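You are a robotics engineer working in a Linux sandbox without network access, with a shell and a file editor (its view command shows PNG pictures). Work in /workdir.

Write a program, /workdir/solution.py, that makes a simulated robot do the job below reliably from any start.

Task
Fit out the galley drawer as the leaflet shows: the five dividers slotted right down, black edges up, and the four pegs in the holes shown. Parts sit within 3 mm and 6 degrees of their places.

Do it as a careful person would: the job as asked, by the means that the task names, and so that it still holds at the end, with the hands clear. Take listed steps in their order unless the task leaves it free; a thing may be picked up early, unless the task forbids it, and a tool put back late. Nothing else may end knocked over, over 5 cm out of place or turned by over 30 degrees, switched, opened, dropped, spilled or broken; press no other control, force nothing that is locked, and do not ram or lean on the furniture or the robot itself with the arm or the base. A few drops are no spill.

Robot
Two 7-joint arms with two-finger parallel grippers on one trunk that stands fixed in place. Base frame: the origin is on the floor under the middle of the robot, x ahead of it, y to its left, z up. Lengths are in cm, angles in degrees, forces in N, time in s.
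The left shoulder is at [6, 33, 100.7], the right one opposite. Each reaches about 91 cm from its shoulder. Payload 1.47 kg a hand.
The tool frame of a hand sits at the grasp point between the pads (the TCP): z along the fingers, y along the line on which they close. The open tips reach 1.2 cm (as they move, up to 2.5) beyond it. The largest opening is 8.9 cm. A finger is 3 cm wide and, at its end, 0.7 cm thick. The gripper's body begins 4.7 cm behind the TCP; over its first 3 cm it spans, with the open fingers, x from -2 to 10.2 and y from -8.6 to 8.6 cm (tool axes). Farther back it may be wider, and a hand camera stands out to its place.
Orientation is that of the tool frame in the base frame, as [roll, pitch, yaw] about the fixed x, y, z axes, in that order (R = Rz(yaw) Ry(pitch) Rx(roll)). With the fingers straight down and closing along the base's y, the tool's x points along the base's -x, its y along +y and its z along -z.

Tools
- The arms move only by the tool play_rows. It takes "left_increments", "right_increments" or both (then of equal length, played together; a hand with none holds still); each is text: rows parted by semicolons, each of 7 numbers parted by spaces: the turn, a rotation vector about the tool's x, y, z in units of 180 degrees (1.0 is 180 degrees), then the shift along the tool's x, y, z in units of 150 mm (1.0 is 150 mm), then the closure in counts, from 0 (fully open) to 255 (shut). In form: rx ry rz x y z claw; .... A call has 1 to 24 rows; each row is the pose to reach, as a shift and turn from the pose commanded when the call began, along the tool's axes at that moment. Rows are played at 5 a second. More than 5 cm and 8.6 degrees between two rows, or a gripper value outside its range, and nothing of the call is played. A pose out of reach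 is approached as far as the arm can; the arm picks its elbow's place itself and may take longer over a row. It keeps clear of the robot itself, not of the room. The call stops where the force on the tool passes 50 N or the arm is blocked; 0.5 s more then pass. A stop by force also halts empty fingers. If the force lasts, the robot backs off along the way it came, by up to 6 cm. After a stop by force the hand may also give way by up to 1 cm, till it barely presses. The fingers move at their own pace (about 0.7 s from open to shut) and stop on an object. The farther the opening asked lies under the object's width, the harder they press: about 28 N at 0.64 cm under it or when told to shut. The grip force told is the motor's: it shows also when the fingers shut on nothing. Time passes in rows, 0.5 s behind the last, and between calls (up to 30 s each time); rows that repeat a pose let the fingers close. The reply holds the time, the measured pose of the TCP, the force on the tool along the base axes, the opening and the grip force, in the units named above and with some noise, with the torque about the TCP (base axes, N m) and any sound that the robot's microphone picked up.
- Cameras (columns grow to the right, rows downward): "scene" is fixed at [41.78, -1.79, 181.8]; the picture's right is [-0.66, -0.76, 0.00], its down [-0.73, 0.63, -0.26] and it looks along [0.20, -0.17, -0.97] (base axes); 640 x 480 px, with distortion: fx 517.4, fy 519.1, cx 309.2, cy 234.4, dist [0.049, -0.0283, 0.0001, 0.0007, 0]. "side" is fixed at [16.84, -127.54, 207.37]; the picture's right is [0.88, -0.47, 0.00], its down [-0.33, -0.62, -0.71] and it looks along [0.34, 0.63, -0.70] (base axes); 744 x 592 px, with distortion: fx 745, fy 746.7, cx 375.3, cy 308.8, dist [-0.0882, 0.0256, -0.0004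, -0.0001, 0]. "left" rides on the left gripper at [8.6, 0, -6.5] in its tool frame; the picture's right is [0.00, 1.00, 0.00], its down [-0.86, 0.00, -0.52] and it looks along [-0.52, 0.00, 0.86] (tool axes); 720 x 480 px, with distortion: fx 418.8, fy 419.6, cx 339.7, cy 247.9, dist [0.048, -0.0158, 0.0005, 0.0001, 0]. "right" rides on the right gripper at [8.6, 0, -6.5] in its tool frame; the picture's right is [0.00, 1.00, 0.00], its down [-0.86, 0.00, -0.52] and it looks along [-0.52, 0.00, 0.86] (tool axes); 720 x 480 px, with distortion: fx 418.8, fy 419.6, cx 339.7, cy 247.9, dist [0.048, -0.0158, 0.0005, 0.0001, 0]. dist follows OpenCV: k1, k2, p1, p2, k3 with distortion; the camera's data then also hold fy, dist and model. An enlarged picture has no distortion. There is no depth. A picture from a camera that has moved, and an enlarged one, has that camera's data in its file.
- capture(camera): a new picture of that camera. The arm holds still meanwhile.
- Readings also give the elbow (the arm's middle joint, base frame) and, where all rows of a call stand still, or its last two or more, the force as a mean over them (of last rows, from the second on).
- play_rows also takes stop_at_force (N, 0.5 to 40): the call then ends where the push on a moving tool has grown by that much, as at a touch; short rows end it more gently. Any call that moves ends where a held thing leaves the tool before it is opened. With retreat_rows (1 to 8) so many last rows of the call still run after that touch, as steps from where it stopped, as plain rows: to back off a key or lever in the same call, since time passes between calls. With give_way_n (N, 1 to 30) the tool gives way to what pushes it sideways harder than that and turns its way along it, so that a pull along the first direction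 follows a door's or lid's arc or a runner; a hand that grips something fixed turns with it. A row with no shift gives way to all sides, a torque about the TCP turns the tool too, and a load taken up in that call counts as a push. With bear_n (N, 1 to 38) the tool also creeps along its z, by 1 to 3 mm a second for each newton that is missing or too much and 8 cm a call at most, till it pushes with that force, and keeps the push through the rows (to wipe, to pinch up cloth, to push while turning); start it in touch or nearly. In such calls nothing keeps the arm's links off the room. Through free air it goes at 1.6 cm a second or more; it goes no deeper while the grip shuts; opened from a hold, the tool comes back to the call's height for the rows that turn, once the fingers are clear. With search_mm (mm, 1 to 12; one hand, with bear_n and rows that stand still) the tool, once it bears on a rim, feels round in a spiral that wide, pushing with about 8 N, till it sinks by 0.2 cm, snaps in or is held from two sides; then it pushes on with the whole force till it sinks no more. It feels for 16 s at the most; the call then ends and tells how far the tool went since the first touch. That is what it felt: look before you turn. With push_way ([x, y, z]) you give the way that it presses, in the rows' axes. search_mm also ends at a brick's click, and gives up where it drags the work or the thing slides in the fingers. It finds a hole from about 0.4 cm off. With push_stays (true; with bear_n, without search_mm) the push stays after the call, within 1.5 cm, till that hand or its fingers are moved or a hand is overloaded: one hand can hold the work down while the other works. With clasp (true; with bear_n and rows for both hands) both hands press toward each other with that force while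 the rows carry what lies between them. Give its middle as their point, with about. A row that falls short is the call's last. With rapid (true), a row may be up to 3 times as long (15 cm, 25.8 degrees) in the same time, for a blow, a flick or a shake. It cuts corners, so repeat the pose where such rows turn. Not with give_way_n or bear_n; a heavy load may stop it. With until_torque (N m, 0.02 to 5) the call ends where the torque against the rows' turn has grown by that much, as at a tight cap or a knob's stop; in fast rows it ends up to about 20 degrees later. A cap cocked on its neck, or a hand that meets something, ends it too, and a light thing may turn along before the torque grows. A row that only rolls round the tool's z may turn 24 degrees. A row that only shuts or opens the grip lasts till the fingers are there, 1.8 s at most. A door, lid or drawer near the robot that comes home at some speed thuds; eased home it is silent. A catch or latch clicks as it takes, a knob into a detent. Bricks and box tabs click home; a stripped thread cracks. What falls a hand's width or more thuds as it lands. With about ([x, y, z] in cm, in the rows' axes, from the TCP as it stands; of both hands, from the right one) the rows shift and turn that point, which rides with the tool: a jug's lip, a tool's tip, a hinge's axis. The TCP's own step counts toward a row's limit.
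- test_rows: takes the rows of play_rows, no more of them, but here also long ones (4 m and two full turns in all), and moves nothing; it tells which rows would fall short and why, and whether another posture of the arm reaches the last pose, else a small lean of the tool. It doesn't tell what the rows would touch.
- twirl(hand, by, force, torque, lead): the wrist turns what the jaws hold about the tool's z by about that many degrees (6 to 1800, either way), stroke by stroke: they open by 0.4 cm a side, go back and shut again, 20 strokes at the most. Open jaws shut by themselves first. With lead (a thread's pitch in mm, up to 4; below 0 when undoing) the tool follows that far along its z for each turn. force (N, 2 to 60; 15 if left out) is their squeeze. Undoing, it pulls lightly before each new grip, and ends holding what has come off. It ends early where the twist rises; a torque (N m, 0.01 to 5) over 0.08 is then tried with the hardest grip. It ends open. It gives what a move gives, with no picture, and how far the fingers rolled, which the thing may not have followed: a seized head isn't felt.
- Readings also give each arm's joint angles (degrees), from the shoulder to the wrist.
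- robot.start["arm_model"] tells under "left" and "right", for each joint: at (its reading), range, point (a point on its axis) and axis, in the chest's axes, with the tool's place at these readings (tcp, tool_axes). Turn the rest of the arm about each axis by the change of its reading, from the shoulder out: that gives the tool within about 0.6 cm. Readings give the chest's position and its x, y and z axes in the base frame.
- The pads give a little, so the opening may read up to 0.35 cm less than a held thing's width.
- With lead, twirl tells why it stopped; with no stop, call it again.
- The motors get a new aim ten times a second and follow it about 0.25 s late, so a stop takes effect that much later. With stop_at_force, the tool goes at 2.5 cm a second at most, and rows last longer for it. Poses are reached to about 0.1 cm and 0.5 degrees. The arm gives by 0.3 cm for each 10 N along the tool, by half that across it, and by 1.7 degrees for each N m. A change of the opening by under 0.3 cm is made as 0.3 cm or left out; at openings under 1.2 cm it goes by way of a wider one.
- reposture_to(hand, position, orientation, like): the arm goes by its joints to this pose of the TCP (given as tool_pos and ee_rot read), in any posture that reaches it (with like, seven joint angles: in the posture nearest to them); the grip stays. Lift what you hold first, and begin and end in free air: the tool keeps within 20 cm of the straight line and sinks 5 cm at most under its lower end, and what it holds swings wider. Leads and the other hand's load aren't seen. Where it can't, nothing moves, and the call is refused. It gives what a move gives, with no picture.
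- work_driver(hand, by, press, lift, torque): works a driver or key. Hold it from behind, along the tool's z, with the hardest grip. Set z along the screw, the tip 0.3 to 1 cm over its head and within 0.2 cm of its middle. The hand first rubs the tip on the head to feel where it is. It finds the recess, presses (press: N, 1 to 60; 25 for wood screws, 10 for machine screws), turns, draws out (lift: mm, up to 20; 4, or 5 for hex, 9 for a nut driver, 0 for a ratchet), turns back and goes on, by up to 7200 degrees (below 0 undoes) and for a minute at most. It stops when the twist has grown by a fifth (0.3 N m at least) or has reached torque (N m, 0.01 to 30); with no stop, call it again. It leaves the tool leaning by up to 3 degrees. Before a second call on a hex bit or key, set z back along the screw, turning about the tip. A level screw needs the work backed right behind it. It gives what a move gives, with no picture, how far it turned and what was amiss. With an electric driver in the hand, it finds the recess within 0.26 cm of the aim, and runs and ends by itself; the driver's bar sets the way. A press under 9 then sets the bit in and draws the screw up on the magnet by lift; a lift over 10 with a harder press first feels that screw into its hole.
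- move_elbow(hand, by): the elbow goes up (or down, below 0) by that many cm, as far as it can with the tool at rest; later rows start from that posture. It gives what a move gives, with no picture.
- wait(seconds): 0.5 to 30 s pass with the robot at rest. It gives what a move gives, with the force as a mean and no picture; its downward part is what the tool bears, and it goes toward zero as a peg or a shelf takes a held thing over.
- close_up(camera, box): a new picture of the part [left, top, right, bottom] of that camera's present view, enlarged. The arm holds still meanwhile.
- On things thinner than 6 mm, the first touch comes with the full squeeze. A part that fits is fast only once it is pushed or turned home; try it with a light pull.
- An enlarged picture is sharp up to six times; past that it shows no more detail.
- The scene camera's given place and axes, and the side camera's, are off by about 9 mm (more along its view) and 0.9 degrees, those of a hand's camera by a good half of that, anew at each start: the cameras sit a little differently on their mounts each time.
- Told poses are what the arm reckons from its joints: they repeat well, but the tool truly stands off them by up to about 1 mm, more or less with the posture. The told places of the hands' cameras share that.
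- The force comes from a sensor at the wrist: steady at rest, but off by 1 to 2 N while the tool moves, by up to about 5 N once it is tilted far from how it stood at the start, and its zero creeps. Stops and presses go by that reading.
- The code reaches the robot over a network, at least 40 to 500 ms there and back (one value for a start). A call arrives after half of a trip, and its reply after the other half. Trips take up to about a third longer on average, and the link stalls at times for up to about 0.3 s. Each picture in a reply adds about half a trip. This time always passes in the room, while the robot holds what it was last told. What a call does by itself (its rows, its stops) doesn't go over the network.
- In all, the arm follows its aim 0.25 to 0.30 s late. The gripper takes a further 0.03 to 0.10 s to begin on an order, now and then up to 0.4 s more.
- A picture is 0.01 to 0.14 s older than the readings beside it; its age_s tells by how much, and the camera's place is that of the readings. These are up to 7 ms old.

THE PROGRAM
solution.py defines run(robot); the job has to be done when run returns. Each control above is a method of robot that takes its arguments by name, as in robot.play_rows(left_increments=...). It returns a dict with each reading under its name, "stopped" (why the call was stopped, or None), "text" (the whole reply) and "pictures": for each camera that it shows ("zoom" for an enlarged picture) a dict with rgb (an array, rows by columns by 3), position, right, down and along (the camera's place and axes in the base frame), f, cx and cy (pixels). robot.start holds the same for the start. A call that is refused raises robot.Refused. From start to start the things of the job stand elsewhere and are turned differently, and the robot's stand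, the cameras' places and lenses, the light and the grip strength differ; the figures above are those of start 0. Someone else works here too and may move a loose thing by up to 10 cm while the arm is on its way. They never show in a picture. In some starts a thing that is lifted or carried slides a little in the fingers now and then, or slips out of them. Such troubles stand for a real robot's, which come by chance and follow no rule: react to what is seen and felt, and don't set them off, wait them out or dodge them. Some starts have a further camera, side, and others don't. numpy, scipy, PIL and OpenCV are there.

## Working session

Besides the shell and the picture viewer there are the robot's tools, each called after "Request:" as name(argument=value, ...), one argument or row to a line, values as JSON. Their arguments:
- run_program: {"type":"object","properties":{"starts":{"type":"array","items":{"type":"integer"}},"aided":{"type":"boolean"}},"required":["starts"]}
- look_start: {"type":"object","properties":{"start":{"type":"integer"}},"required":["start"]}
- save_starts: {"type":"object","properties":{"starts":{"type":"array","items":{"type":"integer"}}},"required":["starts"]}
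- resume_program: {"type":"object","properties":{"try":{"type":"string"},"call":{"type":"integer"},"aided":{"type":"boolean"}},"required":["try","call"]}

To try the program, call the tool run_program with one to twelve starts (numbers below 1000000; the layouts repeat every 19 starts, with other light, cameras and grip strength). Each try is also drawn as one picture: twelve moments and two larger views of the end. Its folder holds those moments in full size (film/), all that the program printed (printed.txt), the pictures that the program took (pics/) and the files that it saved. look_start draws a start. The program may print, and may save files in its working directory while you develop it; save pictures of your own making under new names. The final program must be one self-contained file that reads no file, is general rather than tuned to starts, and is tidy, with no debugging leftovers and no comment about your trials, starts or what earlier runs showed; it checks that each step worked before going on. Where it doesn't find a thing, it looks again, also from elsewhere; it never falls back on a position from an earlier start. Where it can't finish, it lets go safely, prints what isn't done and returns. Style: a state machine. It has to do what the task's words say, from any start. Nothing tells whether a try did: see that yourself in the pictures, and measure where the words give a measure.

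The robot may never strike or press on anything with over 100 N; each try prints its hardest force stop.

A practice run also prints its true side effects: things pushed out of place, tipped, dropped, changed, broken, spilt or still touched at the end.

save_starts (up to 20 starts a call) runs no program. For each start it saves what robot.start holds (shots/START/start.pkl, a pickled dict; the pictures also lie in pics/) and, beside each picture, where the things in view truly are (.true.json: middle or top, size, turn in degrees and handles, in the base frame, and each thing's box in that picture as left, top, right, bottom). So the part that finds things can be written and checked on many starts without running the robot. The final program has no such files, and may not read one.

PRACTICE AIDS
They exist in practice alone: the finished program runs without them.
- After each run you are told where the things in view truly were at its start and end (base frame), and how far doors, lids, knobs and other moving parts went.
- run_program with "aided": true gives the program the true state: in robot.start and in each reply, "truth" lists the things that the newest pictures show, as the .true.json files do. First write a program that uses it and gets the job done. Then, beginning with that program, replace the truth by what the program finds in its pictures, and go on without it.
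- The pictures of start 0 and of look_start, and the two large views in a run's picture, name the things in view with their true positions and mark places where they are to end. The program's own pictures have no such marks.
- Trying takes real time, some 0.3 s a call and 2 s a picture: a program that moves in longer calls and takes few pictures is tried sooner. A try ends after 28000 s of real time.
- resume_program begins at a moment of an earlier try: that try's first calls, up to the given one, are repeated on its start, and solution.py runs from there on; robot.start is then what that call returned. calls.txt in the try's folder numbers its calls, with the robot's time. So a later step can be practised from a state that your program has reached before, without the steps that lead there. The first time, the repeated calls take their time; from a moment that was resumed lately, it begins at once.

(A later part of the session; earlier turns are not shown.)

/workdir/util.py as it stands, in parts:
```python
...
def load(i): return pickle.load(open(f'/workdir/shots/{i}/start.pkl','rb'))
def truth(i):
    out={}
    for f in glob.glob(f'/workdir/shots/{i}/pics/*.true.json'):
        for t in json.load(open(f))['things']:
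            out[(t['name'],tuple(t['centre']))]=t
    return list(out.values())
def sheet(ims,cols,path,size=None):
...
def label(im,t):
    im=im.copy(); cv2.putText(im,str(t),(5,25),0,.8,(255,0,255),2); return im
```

```bash
cd /workdir && ls -la . src runs && cat src/x_base.py src/x_kin.py src/x_more.py
```

```text
.:
total 48
drwxr-xr-x  8 agent agent  4096 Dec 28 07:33 .
drwxr-xr-x 22 root  root   4096 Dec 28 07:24 ..
drwxr-xr-x  2 agent agent  4096 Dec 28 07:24 pics
drwxr-xr-x 14 agent agent  4096 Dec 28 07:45 runs
drwxr-xr-x 21 agent agent  4096 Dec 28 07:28 shots
-rw-r--r--  1 agent agent 10503 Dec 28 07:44 solution.py
drwxr-xr-x  2 agent agent  4096 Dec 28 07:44 src
drwxr-xr-x  3 agent agent  4096 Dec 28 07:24 start0
drwxr-xr-x  2 agent agent  4096 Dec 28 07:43 tmp
-rw-r--r--  1 agent agent  1175 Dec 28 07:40 util.py

runs:
total 56
drwxr-xr-x 14 agent agent 4096 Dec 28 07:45 .
drwxr-xr-x  8 agent agent 4096 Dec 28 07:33 ..
drwxr-xr-x  4 agent agent 4096 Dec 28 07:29 002_start4
drwxr-xr-x  4 agent agent 4096 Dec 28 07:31 003_start1
drwxr-xr-x  4 agent agent 4096 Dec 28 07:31 003_start10
drwxr-xr-x  4 agent agent 4096 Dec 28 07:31 003_start15
drwxr-xr-x  4 agent agent 4096 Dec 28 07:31 003_start18
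drwxr-xr-x  4 agent agent 4096 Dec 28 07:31 003_start2
drwxr-xr-x  4 agent agent 4096 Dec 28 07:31 003_start5
drwxr-xr-x  4 agent agent 4096 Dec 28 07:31 003_start7
drwxr-xr-x  4 agent agent 4096 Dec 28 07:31 003_start9
drwxr-xr-x  4 agent agent 4096 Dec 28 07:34 004_start9
drwxr-xr-x  4 agent agent 4096 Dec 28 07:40 005_start9
drwxr-xr-x  4 agent agent 4096 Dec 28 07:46 006_start9

src:
total 40
drwxr-xr-x 2 agent agent 4096 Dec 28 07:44 .
drwxr-xr-x 8 agent agent 4096 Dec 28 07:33 ..
-rw-r--r-- 1 agent agent 1408 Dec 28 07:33 e1.py
-rw-r--r-- 1 agent agent 2517 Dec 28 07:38 e2.py
-rw-r--r-- 1 agent agent 2530 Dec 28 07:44 e3.py
-rw-r--r-- 1 agent agent 6943 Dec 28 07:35 m_fit.py
-rw-r--r-- 1 agent agent 3087 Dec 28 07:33 x_base.py
-rw-r--r-- 1 agent agent 3557 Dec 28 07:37 x_kin.py
-rw-r--r-- 1 agent agent 1329 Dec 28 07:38 x_more.py
import numpy as np, cv2, pickle, time
from scipy.spatial.transform import Rotation as Rot
def pose(R=None,p=None):
    T=np.eye(4)
    if R is not None: T[:3,:3]=R
    if p is not None: T[:3,3]=p
    return T
def inv(T):
    return pose(T[:3,:3].T,-T[:3,:3].T@T[:3,3])
def toolR(head,tilt,roll=0):
    """head: compass heading the fingers lean to; tilt from straight down; camera on the upper side"""
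    R0=np.diag([1.,-1,-1])
    return (Rot.from_euler('z',head,degrees=True)*Rot.from_euler('y',-tilt,degrees=True)).as_matrix()@R0@Rot.from_euler('z',roll,degrees=True).as_matrix()
class X:
    def __init__(s,robot):
        s.r=robot; s.s=dict(robot.start); s.claw={'left':0,'right':0}; s.pics=[]
    def T(s,h): return pose(Rot.from_euler('xyz',s.s[h+'_ee_rot'],degrees=True).as_matrix(),s.s[h+'_tool_pos'])
    def upd(s,r):
        s.s.update({k:v for k,v in r.items() if k!='pictures'}); return r
    def rows(s,h,T1,step=4.5,ang=8,claw=None,T0=None):
        T0=s.T(h) if T0 is None else T0
        D=inv(T0)@T1; rv=Rot.from_matrix(D[:3,:3]).as_rotvec(degrees=True)
        n=max(1,int(np.ceil(max(np.linalg.norm(D[:3,3])/step,np.linalg.norm(rv)/ang))))
        c=s.claw[h] if claw is None else claw
        return n,[np.r_[rv/180*k/n,D[:3,3]/15*k/n,c] for k in range(1,min(n,24)+1)]
    def txt(s,rows): return ';'.join(' '.join('%.5f'%x for x in r[:6])+' %d'%r[6] for r in rows)
    def go(s,h,T1,step=4.5,ang=8,**kw):
        for _ in range(20):
            n,rows=s.rows(h,T1,step,ang)
            r=s.upd(s.r.play_rows(**{h+'_increments':s.txt(rows)},**kw))
            if n<=24 or r['stopped']: break
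        E=inv(T1)@s.T(h)
        print('go',h,'t',r['time_s'],r['stopped'],'err',(s.T(h)[:3,3]-T1[:3,3]).round(2),np.degrees(Rot.from_matrix(E[:3,:3]).magnitude()).round(1),'q',r[h+'_joint angles'],'F',r[h+'_ft_force'])
        return r
    def grip(s,h,c):
        s.claw[h]=c
        r=s.upd(s.r.play_rows(**{h+'_increments':'0 0 0 0 0 0 %d'%c}))
        print('grip',h,c,r[h+'_grip_width'],r[h+'_grip_force'],r[h+'_ft_force'],r['stopped']); return r
    def snap(s,cam,box=None,tag=''):
        r=s.r.capture(camera=cam) if box is None else s.r.close_up(camera=cam,box=[int(b) for b in box])
        p=dict(list(r['pictures'].values())[0]); p['cam']=cam; p['tag']=tag; p['truth']=r.get('truth')
        for h in ('left','right'): p[h+'_T']=s.T(h); p[h+'_q']=s.s[h+'_joint angles']; p[h+'_w']=s.s[h+'_grip_width']
        s.pics.append(p); return p
    def zoom(s,cam,P,half,tag=''):
        p=s.r.start['pictures'][cam]
        d=np.array(P)-p['position']; z=d@p['along']
        u,v=p['f']*(d@p['right'])/z+p['cx'], p['f']*(d@p['down'])/z+p['cy']; r=half*p['f']/z
        H,W=p['rgb'].shape[:2]
        return s.snap(cam,[max(0,u-r),max(0,v-r),min(W,u+r),min(H,v+r)],tag)
    def save(s): pickle.dump(s.pics,open('pics.pkl','wb'))
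    def true(s,name): return [t for t in s.s['truth'] if t['name']==name]
def camlook(P,head,tilt,dist,roll=0):
    R=toolR(head,tilt,roll); a=R@np.array([-.52,0,.854]); c=np.array(P)-dist*a
    return pose(R,c-R@np.array([8.6,0,-6.5]))
def unit(v): return v/np.maximum(np.linalg.norm(v,axis=-1,keepdims=True),1e-12)
def dot(a,b): return (a*b).sum(-1)
def spin(axis,angle):
    """Rotation matrices about unit axes by angles in radians; both broadcast."""
    axis=np.asarray(axis,float); a=np.asarray(angle,float)[...,None,None]
    K=np.cross(np.eye(3),axis[...,None,:])
    return np.eye(3)+np.sin(a)*K+(1-np.cos(a))*(K@K)
def mv(R,v): return (R@np.asarray(v)[...,None])[...,0]
def angle_about(axis,a,b):
    return np.arctan2(dot(axis,np.cross(a,b)),dot(a,b)-dot(a,axis)*dot(b,axis))
class Arm:
    def __init__(s,start,hand):
        m=start['arm_model'][hand]; chest=pose(np.array(start['chest axes']).T,start['chest position'])
        s.hand=hand; s.range=np.array(m['range']); U=np.eye(4); s.w=[]; s.p=[]
        for q,p,w in zip(m['at'],m['point'],m['axis']):
            w=U[:3,:3]@unit(chest[:3,:3]@np.array(w)); p=U[:3,:3]@(chest[:3,:3]@np.array(p)+chest[:3,3])+U[:3,3]
            s.w.append(w); s.p.append(p); R=spin(w,-np.radians(q)); U=pose(R,p-R@p)@U
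        s.tool_start=chest@pose(Rot.from_matrix(np.array(m['tool_axes']).T).as_matrix(),m['tcp'])
        s.home=U@s.tool_start
    def links(s,q):
        q=np.radians(q); U=np.broadcast_to(np.eye(4),q.shape[:-1]+(4,4)); out=[]
        for i in range(7):
            R=spin(s.w[i],q[...,i]); E=np.zeros(U.shape); E[...,:3,:3]=R; E[...,:3,3]=s.p[i]-mv(R,s.p[i]); E[...,3,3]=1
            U=U@E; out.append(U)
        return out
    def fk(s,q): return s.links(np.asarray(q,float))[-1]@s.home
    def slack(s,T):
        S,E,W=s.p[0],s.p[3],s.p[4]
        loc=inv(s.home)[:3]@np.r_[W,1]; d=S-(T[...,:3,3]+loc[2]*T[...,:3,2]); al=dot(d,T[...,:3,2])
        return np.linalg.norm(E-S)+np.linalg.norm(W-E)-np.hypot(al,np.sqrt(np.maximum(dot(d,d)-al**2,0))-np.hypot(*loc[:2]))
    def postures(s,T):
        w,S,E,W0=s.w,s.p[0],s.p[3],s.p[4]
        q7=np.radians(np.arange(-170,170.1,1.)); M=T@inv(s.home); R7=spin(w[6],-q7)
        G=M[:3,:3]@R7; W=mv(M[:3,:3],s.p[6]+mv(R7,W0-s.p[6]))+M[:3,3]
        a,b=S-E,W0-E; la,lb=np.linalg.norm(a),np.linalg.norm(b)
        c=(la**2+lb**2-dot(W-S,W-S))/(2*la*lb); ok=abs(c)<1
        q7,G,W,c=q7[ok],G[ok],W[ok],c[ok]
        q4=(angle_about(w[3],b,a)-np.arccos(c))%(2*np.pi); R4=spin(w[3],q4)
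        f=unit(E+mv(R4,b)-S); n=unit(W-S)
        ax=np.cross(f,n); Ra=spin(unit(ax),np.arctan2(np.linalg.norm(ax,axis=1),dot(f,n)))
        w5=mv(Ra@R4,w[4]); w6=mv(G,w[5]); C=dot(w5,n)*dot(w6,n); A=dot(w5,w6)-C; B=dot(np.cross(n,w5),w6)
        h=-C/np.maximum(np.hypot(A,B),1e-9); out=[]
        for s1 in(1,-1):
            R=spin(n,np.arctan2(B,A)+s1*np.arccos(np.clip(h,-1,1)))@Ra
            R56=np.swapaxes(R@R4,1,2)@G
            q5=angle_about(w[4],w[5],mv(R56,w[5])); q6=-angle_about(w[5],w[4],mv(np.swapaxes(R56,1,2),w[4]))
            t=mv(R,w[2])
            for s2 in(1,-1):
                q2=s2*np.arccos(np.clip(dot(t,w[2]),-1,1)); R2=spin(w[1],q2)
                q1=angle_about(w[0],mv(R2,w[2]),t)
                q3=angle_about(w[2],w[1],mv(np.swapaxes(spin(w[0],q1)@R2,1,2)@R,w[1]))
                out.append(np.degrees(np.stack([q1,q2,q3,q4,q5,q6,q7],1))[abs(h)<1])
        q=np.concatenate(out)
        return q[((q>s.range[:,0]+4)&(q<s.range[:,1]-4)).all(1)]
    def best(s,T,near=None):
        q=s.postures(T)
        if not len(q): return None
        mid=np.array([20,10,0,110,0,60,20.]); wt=np.array([1/90,1/120,1/70,0,1/90,1/90,1/130])
        c=(((q-mid)*wt)**2).sum(1)
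        if near is not None: c=c+(((q-near)/120)**2).sum(1)
        return q[c.argmin()]
class Y(X):
    def __init__(s,robot):
        X.__init__(s,robot); s.A={h:Arm(robot.start,h) for h in('left','right')}
    def jump(s,h,T):
        q=s.A[h].best(T,np.array(s.s[h+'_joint angles']))
        if q is None: print('NO IK',h,T[:3,3]); return None
        t0=s.s['time_s']
        try: r=s.upd(s.r.reposture_to(hand=h,position=[float(v) for v in T[:3,3]],orientation=[float(v) for v in Rot.from_matrix(T[:3,:3]).as_euler('xyz',degrees=True)],like=[float(v) for v in q]))
        except s.r.Refused as e: print('refused',e); return None
        print('jump',h,'dt %.1f'%(r['time_s']-t0),r['stopped'],'err',(s.T(h)[:3,3]-T[:3,3]).round(2),np.degrees(Rot.from_matrix((inv(T)@s.T(h))[:3,:3]).magnitude()).round(1),'q',r[h+'_joint angles'],'dq',(np.array(r[h+'_joint angles'])-q).round(0))
        return r
    def rest(s,t=.5): return s.upd(s.r.wait(seconds=t))
    def hz(s,h,P,half,tag=''):
        C=s.T(h)@pose(Rot.from_euler('xyz',[-31.15,0,90],degrees=True).as_matrix(),[8.63,0,-6.46])
        d=inv(C)[:3]@np.r_[P,1]; u,v=418.8*d[0]/d[2]+339.7,419.6*d[1]/d[2]+247.9; r=half*419/d[2]
        return s.snap(h,[max(0,u-1.5*r),max(0,v-r),min(720,u+1.5*r),min(480,v+r)],tag)
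def flat(x,y,z,yaw): return pose(Rot.from_euler('z',yaw,degrees=True).as_matrix(),[x,y,z])
def app(T,P): return np.asarray(P)@T[:3,:3].T+T[:3,3]
```

```bash
cd /workdir && cat src/m_fit.py util.py && cat src/e3.py
```

```text
import numpy as np, cv2, pickle
from scipy.spatial.transform import Rotation as Rot
from scipy.ndimage import map_coordinates, gaussian_filter1d
exec(open('/workdir/src/x_base.py').read())
def twist(x): return pose(Rot.from_rotvec(x[3:6],degrees=True).as_matrix(),x[:3])
def flat(x,y,z,yaw): return pose(Rot.from_euler('z',yaw,degrees=True).as_matrix(),[x,y,z])
def app(T,P): return P@T[:3,:3].T+T[:3,3]
class View:
    def __init__(s,p):
        s.cam=p['cam']; s.rgb=p['rgb']; s.p=p
        s.told=pose(Rot.from_matrix(np.column_stack([p['right'],p['down'],p['along']])).as_matrix(),p['position'])
        s.f=np.array([p['f'],p.get('fy',p['f'])]); s.c=np.array([p['cx'],p['cy']]); s.d=np.array(p.get('dist',np.zeros(5)))
        I=s.rgb.astype(np.float32)
        s.ch={'lum':I.mean(2)/255,'blue':I[...,2]/255,'red':I[...,0]/255,'warm':np.log((cv2.GaussianBlur(I[...,0],(0,0),.7)+10)/(cv2.GaussianBlur(I[...,2],(0,0),.7)+10))/3,'org':np.log((cv2.GaussianBlur(I[...,0],(0,0),.7)+10)/(cv2.GaussianBlur(I[...,1],(0,0),.7)+10))}
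    def proj(s,C,P,fs=1,off=0):
        Q=(P-C[:3,3])@C[:3,:3]; z=np.maximum(Q[:,2],1e-3); x,y=Q[:,0]/z,Q[:,1]/z; r=np.minimum(x*x+y*y,2)
        k1,k2,p1,p2,k3=s.d; g=1+r*(k1+r*(k2+r*k3))
        return np.stack([x*g+2*p1*x*y+p2*(r+2*x*x),y*g+p1*(r+2*y*y)+2*p2*x*y],1)*s.f*fs+s.c+off
def hidden(o,P,boxes):
    h=np.zeros(len(P),bool)
    d=o-P; d=np.where(abs(d)<1e-9,1e-9,d)
    for lo,hi in boxes:
        a=(np.array(lo)+.03-P)/d; b=(np.array(hi)-.03-P)/d
        t0=np.minimum(a,b).max(1); t1=np.maximum(a,b).min(1); h|=(t0<t1)&(t1>0)&(t0<1)
    return h
class Ed:
    def __init__(s): s.P=[];s.T=[];s.N=[];s.K=[];s.G=[]
    def line(s,a,b,up,ch,n,grp=''):
        a,b=np.array(a,float),np.array(b,float)
        for t in (np.arange(n)+.5)/n: s.P.append(a+(b-a)*t); s.T.append((b-a)/np.linalg.norm(b-a)); s.N.append(up); s.K.append(ch); s.G.append(grp)
    def circ(s,c,r,sg,ch,n,grp=''):
        for a in np.arange(n)*2*np.pi/n:
            u=np.array([np.cos(a),np.sin(a),0]); s.P.append(np.array(c)+r*u); s.T.append([-u[1],u[0],0]); s.N.append(sg*u); s.K.append(ch); s.G.append(grp)
    def done(s):
        for k in 'PTNKG': setattr(s,k,np.array(getattr(s,k)))
        return s
def search(v,C,T,E,boxes,R,fs=1,off=0):
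    P=app(T,E.P); uv=v.proj(C,P,fs,off); t=v.proj(C,app(T,E.P+.01*E.T),fs,off)-uv; m=v.proj(C,app(T,E.P+.01*E.N),fs,off)-uv
    t/=np.linalg.norm(t,axis=1)[:,None]+1e-12; n=np.stack([-t[:,1],t[:,0]],1); n*=np.sign((n*m).sum(1))[:,None]
    H,W=v.rgb.shape[:2]; ok=(uv[:,0]>5)&(uv[:,0]<W-6)&(uv[:,1]>5)&(uv[:,1]<H-6)&(((P-C[:3,3])@C[:3,2])>3)
    ok&=~hidden(app(inv(T),C[:3,3][None])[0],E.P,boxes)
    if v.cam in('left','right') and v.f[0]<600:
        x=(uv-v.c)/v.f; ok&=~((x[:,1]>.19)&(abs(x[:,0])>.33)&(abs(x[:,0])<.8))
    o=np.arange(-R-2,R+2.01,.5); res=np.zeros(len(P)); st=np.zeros(len(P))
    for ch in set(E.K):
        i=np.where(ok&(E.K==ch))[0]
        if not len(i): continue
        pr=0
        for a in(-1,0,1):
            q=uv[i,None]+o[None,:,None]*n[i,None]+a*t[i,None]
            pr=pr+map_coordinates(v.ch[ch],[q[...,1],q[...,0]],order=1,mode='nearest')/3
        g=gaussian_filter1d(pr,1.6,axis=1,order=1)*2
        w=g*np.exp(-.5*(o/R)**2); k=w[:,3:-3].argmax(1)+3; a=np.arange(len(i))
        for _ in range(2): k=np.clip(k+(g[a,k+1]>g[a,k])*1-(g[a,k-1]>g[a,k])*1,2,len(o)-3)
        l,c,r=g[a,k-1],g[a,k],g[a,k+1]
        res[i]=o[k]+.5*np.clip(.5*(l-r)/np.minimum(l-2*c+r,-1e-9),-1,1); st[i]=c
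    ok&=st>.008; i=np.where(ok)[0]
    return i,uv[i]+res[i,None]*n[i],n[i]
def ba(views,objs,X,sig,Rs=(14,8,5,3,2,2),verbose=True):
    """objs: name->(posefn(X),modelfn(X)); X dict name->value"""
    keys=list(sig); x0=np.array([X[k] for k in keys]); S=np.array([sig[k] for k in keys])
    def cam(X,j,v): return v.told@twist(np.array([X.get(f'v{j}_{k}',0) for k in range(6)]))@twist(np.array([X.get(f'{v.cam}{k}',0) for k in range(6)]))
    def intr(X,v): return 1+X.get(v.cam+'f',0),(X.get('zoff',0) if not v.d.any() else 0)
    for R in Rs:
        M={n:(o[0](X),)+o[1](X) for n,o in objs.items()}
        obs=[]
        for j,v in enumerate(views):
            for n,(T,E,B) in M.items():
                i,uv,nn=search(v,cam(X,j,v),T,E,B,R*(1 if v.f[0]<1000 else 1.5),*intr(X,v))
                if len(i)>10: obs.append((j,n,i,uv,nn))
        def res(X,M):
            Cs=[cam(X,j,v) for j,v in enumerate(views)]
            return np.concatenate([((views[j].proj(Cs[j],app(M[n][0],M[n][1].P[i]),*intr(X,views[j]))-uv)*nn).sum(1) for j,n,i,uv,nn in obs])
        r=res(X,M); J=np.zeros((len(r),len(keys)))
        for a,k in enumerate(keys):
            Y=dict(X); Y[k]+=1e-4
            isv=k[0]=='v' and k[1].isdigit() or k.rstrip('012345f') in('left','right','scene','side')
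            J[:,a]=(res(Y,M if isv else {n:(o[0](Y),)+o[1](Y) for n,o in objs.items()})-r)/1e-4
        x=np.array([X[k] for k in keys]); dx=np.zeros(len(keys))
        for it in range(8):
            e=r+J@dx; c=max(R/(3 if it<4 else 5),.4); w=1/(1+(e/c)**2)**1.5/.5**2
            A=J.T@(J*w[:,None])+np.diag(1/S**2); dx=-np.linalg.solve(A,J.T@(w*r)+(x-x0)/S**2)
        for k,val in zip(keys,x+dx): X[k]=val
        e=r+J@dx
    if verbose: print('med',np.median(abs(e)).round(3),len(e))
    return X,dict(zip(keys,np.sqrt(np.diag(np.linalg.inv(A))))),cam,intr,obs,e
def draw(v,C,items,sc=1,fs=1):
    im=cv2.resize(v.rgb,None,fx=sc,fy=sc,interpolation=cv2.INTER_CUBIC)
    for T,E,B in items:
        ok=~hidden(app(inv(T),C[:3,3][None])[0],E.P,B)
        for u in v.proj(C,app(T,E.P[ok]),fs):
            if abs(u).max()<3000: cv2.circle(im,(int(round((u[0]+.5)*sc-.5)),int(round((u[1]+.5)*sc-.5))),1,(0,255,255),-1)
    return im
def drawer_model(X):
    A,B,a,b,H,F=X['A'],X['B'],X['a'],X['b'],X['H'],X['F']; E=Ed()
    for i in range(3):
        for j in range(-2,3): E.circ([X['hu']+i*X['du'],j*X['dv'],F],X['hr'],1,'blue',10,'hole')
    for sg in(-1,1):
        E.line([-a+1,sg*b,F],[a-1,sg*b,F],[0,sg,.3],'warm',24,'floor'); E.line([sg*a,-b+1,F],[sg*a,b-1,F],[sg,0,.3],'warm',16,'floor')
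        E.line([-a+1,sg*b,H],[a-1,sg*b,H],[0,sg,0],'red',24,'in'); E.line([sg*a,-b+1,H],[sg*a,b-1,H],[sg,0,0],'red',16,'in')
        E.line([sg*A,-B+1,H],[sg*A,B-1,H],[-sg,0,0],'red',16,'out')
    E.line([-A+1,B,H],[A-1,B,H],[0,-1,0],'red',24,'out')
    E.line([-16,-X['p0'],X['PH']],[16,-X['p0'],X['PH']],[0,1,0],'lum',20,'panel'); E.line([-16,-X['p1'],X['PH']],[16,-X['p1'],X['PH']],[0,-1,0],'lum',20,'panel')
    for k in range(3):
        for sg in(-1,1):
            for e in(-1,1):
                u=X['g0']+k*X['gd']+e*X['gw']/2; E.line([u,sg*b,F+.5],[u,sg*b,H-1],[e,0,0],'red',6,'groove')
    for sg in(-1,1):
        for e in(-1,1):
            u=sg*X['ev']+e*X['gw']/2; E.line([a,u,F+.5],[a,u,H-1],[0,e,0],'red',6,'groove')
    return E.done(),[([-A,b,0],[A,B,H]),([-A,-B,0],[A,-b,H]),([a,-B,0],[A,B,H]),([-A,-B,0],[-a,B,H]),([-18,-X['p1'],0],[18,-X['p0'],X['PH']])]
import pickle, json, cv2, numpy as np, glob
def load(i): return pickle.load(open(f'/workdir/shots/{i}/start.pkl','rb'))
def truth(i):
    out={}
    for f in glob.glob(f'/workdir/shots/{i}/pics/*.true.json'):
        for t in json.load(open(f))['things']:
            out[(t['name'],tuple(t['centre']))]=t
    return list(out.values())
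def sheet(ims,cols,path,size=None):
    if size: ims=[cv2.resize(i,size,interpolation=cv2.INTER_AREA if i.shape[1]>size[0] else cv2.INTER_CUBIC) for i in ims]
    h=max(i.shape[0] for i in ims); w=max(i.shape[1] for i in ims)
    rows=(len(ims)+cols-1)//cols
    S=np.zeros((rows*h,cols*w,3),np.uint8)
    for k,i in enumerate(ims):
        if i.ndim==2: i=np.dstack([i]*3)
        S[k//cols*h:k//cols*h+i.shape[0],k%cols*w:k%cols*w+i.shape[1]]=i
    cv2.imwrite(path,S[:,:,::-1])
def runpics(d):
    out=[]
    for f in sorted(glob.glob(d+'/pics/*.png')):
        p=json.load(open(f[:-4]+'.json')); p['rgb']=cv2.imread(f)[:,:,::-1].copy(); p['name']=f.split('/')[-1][:-4]; p['cam']=p['name'].split('_')[1]
        out.append(p)
    return out
def label(im,t):
    im=im.copy(); cv2.putText(im,str(t),(5,25),0,.8,(255,0,255),2); return im
def run(robot):
    x=Y(robot); np.set_printoptions(precision=2,suppress=True,linewidth=150)
    def err(h,T): return np.r_[x.T(h)[:3,3]-T[:3,3],Rot.from_matrix(x.T(h)[:3,:3]@T[:3,:3].T).as_rotvec(degrees=True)]
    def mount(h,p):
        M=inv(x.T(h))@pose(np.column_stack([p['right'],p['down'],p['along']]),p['position']); return np.r_[M[:3,3],Rot.from_matrix(M[:3,:3]).as_euler('xyz',degrees=True)]
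    def play(h,T,**k):
        n,rows=x.rows(h,T,**k); return x.upd(robot.play_rows(**{h+'_increments':x.txt(rows)}))
    try:
        x.jump('right',pose(toolR(0,30),[50,-45,105]))
        for T in(pose(toolR(0,30),[60,20,100]),pose(toolR(-90,45),[74,10,95])):
            x.jump('left',T)
            for k in range(2): x.rest(1); print(' rest',err('left',T))
            print(' mount',mount('left',x.snap('left')))
            for k in range(3): play('left',T); print(' servo',err('left',T))
            x.rest(1); print(' rest',err('left',T)); print(' mount',mount('left',x.snap('left')))
            for k in range(3):
                T=pose(T[:3,:3],T[:3,3]-[0,0,1.5]); x.upd(robot.play_rows(left_increments=x.txt(x.rows('left',T,step=.3,T0=pose(T[:3,:3],T[:3,3]+[0,0,1.5]))[1]))); print(' down',err('left',T))
        x.jump('left',pose(toolR(0,30),[50,40,105]))
        for tilt,z in((0,95),(45,95),(75,92)):
            x.jump('right',pose(toolR(0,tilt),[68,-45,z])); xs=np.arange(68,100,.05); sl=x.A['right'].slack(np.array([pose(toolR(0,tilt),[v,-45,z]) for v in xs]))
            for s in(2,1.2,.6,.2):
                T=pose(toolR(0,tilt),[xs[abs(sl-s).argmin()],-45,z]); r=robot.test_rows(right_increments=x.txt(x.rows('right',T)[1])); print(tilt,s,r['text'][:140])
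            for s in(1.2,.5):
                x.jump('right',pose(toolR(0,tilt),[xs[abs(sl-s).argmin()],-45,z]))
        x.jump('right',pose(toolR(0,30),[50,-45,105]))
        x.grip('left',198); x.grip('right',198)
        L=pose(toolR(-70,55),[58,3,100]); R=pose(toolR(70,55),[58,-3,100]); print('facing')
        x.jump('left',pose(L[:3,:3],L[:3,3]+[0,6,0])); x.jump('right',pose(R[:3,:3],R[:3,3]-[0,6,0])); x.go('left',L); x.go('right',R,step=1)
        x.zoom('side',[58,0,103],16,'both'); x.zoom('scene',[58,0,103],16,'both'); x.snap('left',tag='both')
        x.go('right',pose(R[:3,:3],R[:3,3]+[0,.6,0]),step=.2); x.zoom('side',[58,0,100],6,'both')
        x.go('right',pose(R[:3,:3],R[:3,3]-[0,8,0])); x.grip('left',0); x.grip('right',240); x.zoom('side',[58,0,105],22,'both'); x.zoom('scene',[58,0,105],22,'both')
    finally: x.save()
```

View /workdir/start0/pics/000_scene.png

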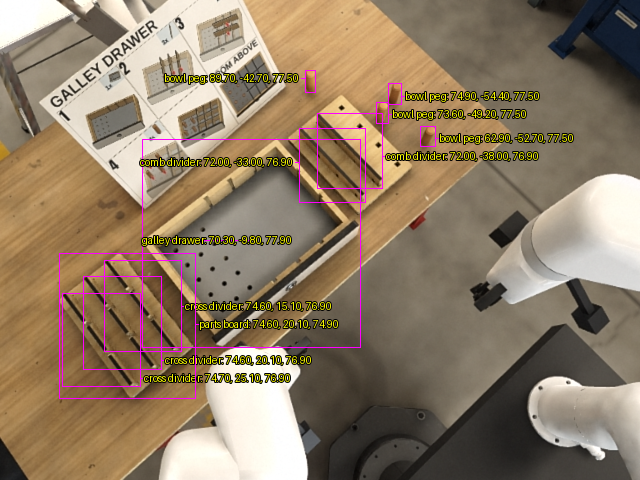

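```bash
cd /workdir && python -c "
from util import *
import pickle
P=pickle.load(open('runs/006_start9/pics.pkl','rb'))
ims=[p['rgb'] for p in P if p['tag']=='both']
sheet(ims,3,'tmp/a.png',(640,560))
ims=[label(load(i)['pictures']['scene']['rgb'],i) for i in (1,2,5,9,10,15,17,18,12)]
sheet(ims,3,'tmp/b.png')
for t in truth(2): print(t)
"
```

```text
{'name': 'galley drawer', 'centre': [72.3, 9.8, 77.9], 'size': [36.0, 26.1, 7.8], 'yaw': -87.0, 'tilt': 0, 'foot_top_z': [74.0, 81.8], 'box': [13, 298, 444, 505]}
{'name': 'cross divider', 'centre': [66.6, 47.6, 76.9], 'size': [22.5, 0.6, 5.0], 'yaw': 5.0, 'tilt': 0, 'foot_top_z': [74.4, 79.4], 'box': [621, 275, 694, 409]}
{'name': 'cross divider', 'centre': [67.1, 42.6, 76.9], 'size': [22.5, 0.6, 5.0], 'yaw': 5.0, 'tilt': 0, 'foot_top_z': [74.4, 79.4], 'box': [573, 279, 627, 362]}
{'name': 'cross divider', 'centre': [67.5, 37.7, 76.9], 'size': [22.5, 0.6, 5.0], 'yaw': 5.0, 'tilt': 0, 'foot_top_z': [74.4, 79.4], 'box': [508, 283, 563, 474]}
{'name': 'comb divider', 'centre': [72.0, -13.0, 76.9], 'size': [20.0, 0.6, 5.0], 'yaw': 0.0, 'tilt': 0, 'foot_top_z': [74.4, 79.4], 'box': [-19, 334, 75, 477]}
{'name': 'comb divider', 'centre': [72.0, -18.0, 76.9], 'size': [20.0, 0.6, 5.0], 'yaw': 0.0, 'tilt': 0, 'foot_top_z': [74.4, 79.4], 'box': [-44, 335, 43, 493]}
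{'name': 'bowl peg', 'centre': [60.6, -30.1, 77.5], 'size': [2.0, 2.0, 7.0], 'yaw': -108.0, 'tilt': 0, 'foot_top_z': [74.0, 81.1]}
{'name': 'bowl peg', 'centre': [72.1, -33.0, 77.5], 'size': [2.0, 2.0, 7.0], 'yaw': -38.0, 'tilt': 0, 'foot_top_z': [74.0, 81.1]}
{'name': 'bowl peg', 'centre': [75.0, -24.3, 78.3], 'size': [2.0, 2.0, 7.0], 'yaw': -90.0, 'tilt': 0, 'foot_top_z': [74.8, 81.8], 'box': [-44, 418, -32, 441]}
{'name': 'bowl peg', 'centre': [88.3, -25.1, 75.0], 'size': [2.0, 2.0, 7.0], 'yaw': -92.0, 'tilt': 90, 'foot_top_z': [73.8, 76.2], 'box': [-12, 469, 24, 506]}
{'name': 'parts board', 'centre': [67.1, 42.6, 74.9], 'size': [15.0, 25.0, 1.8], 'yaw': -85.0, 'tilt': 0, 'foot_top_z': [74.0, 75.8], 'box': [485, 253, 695, 453]}
```

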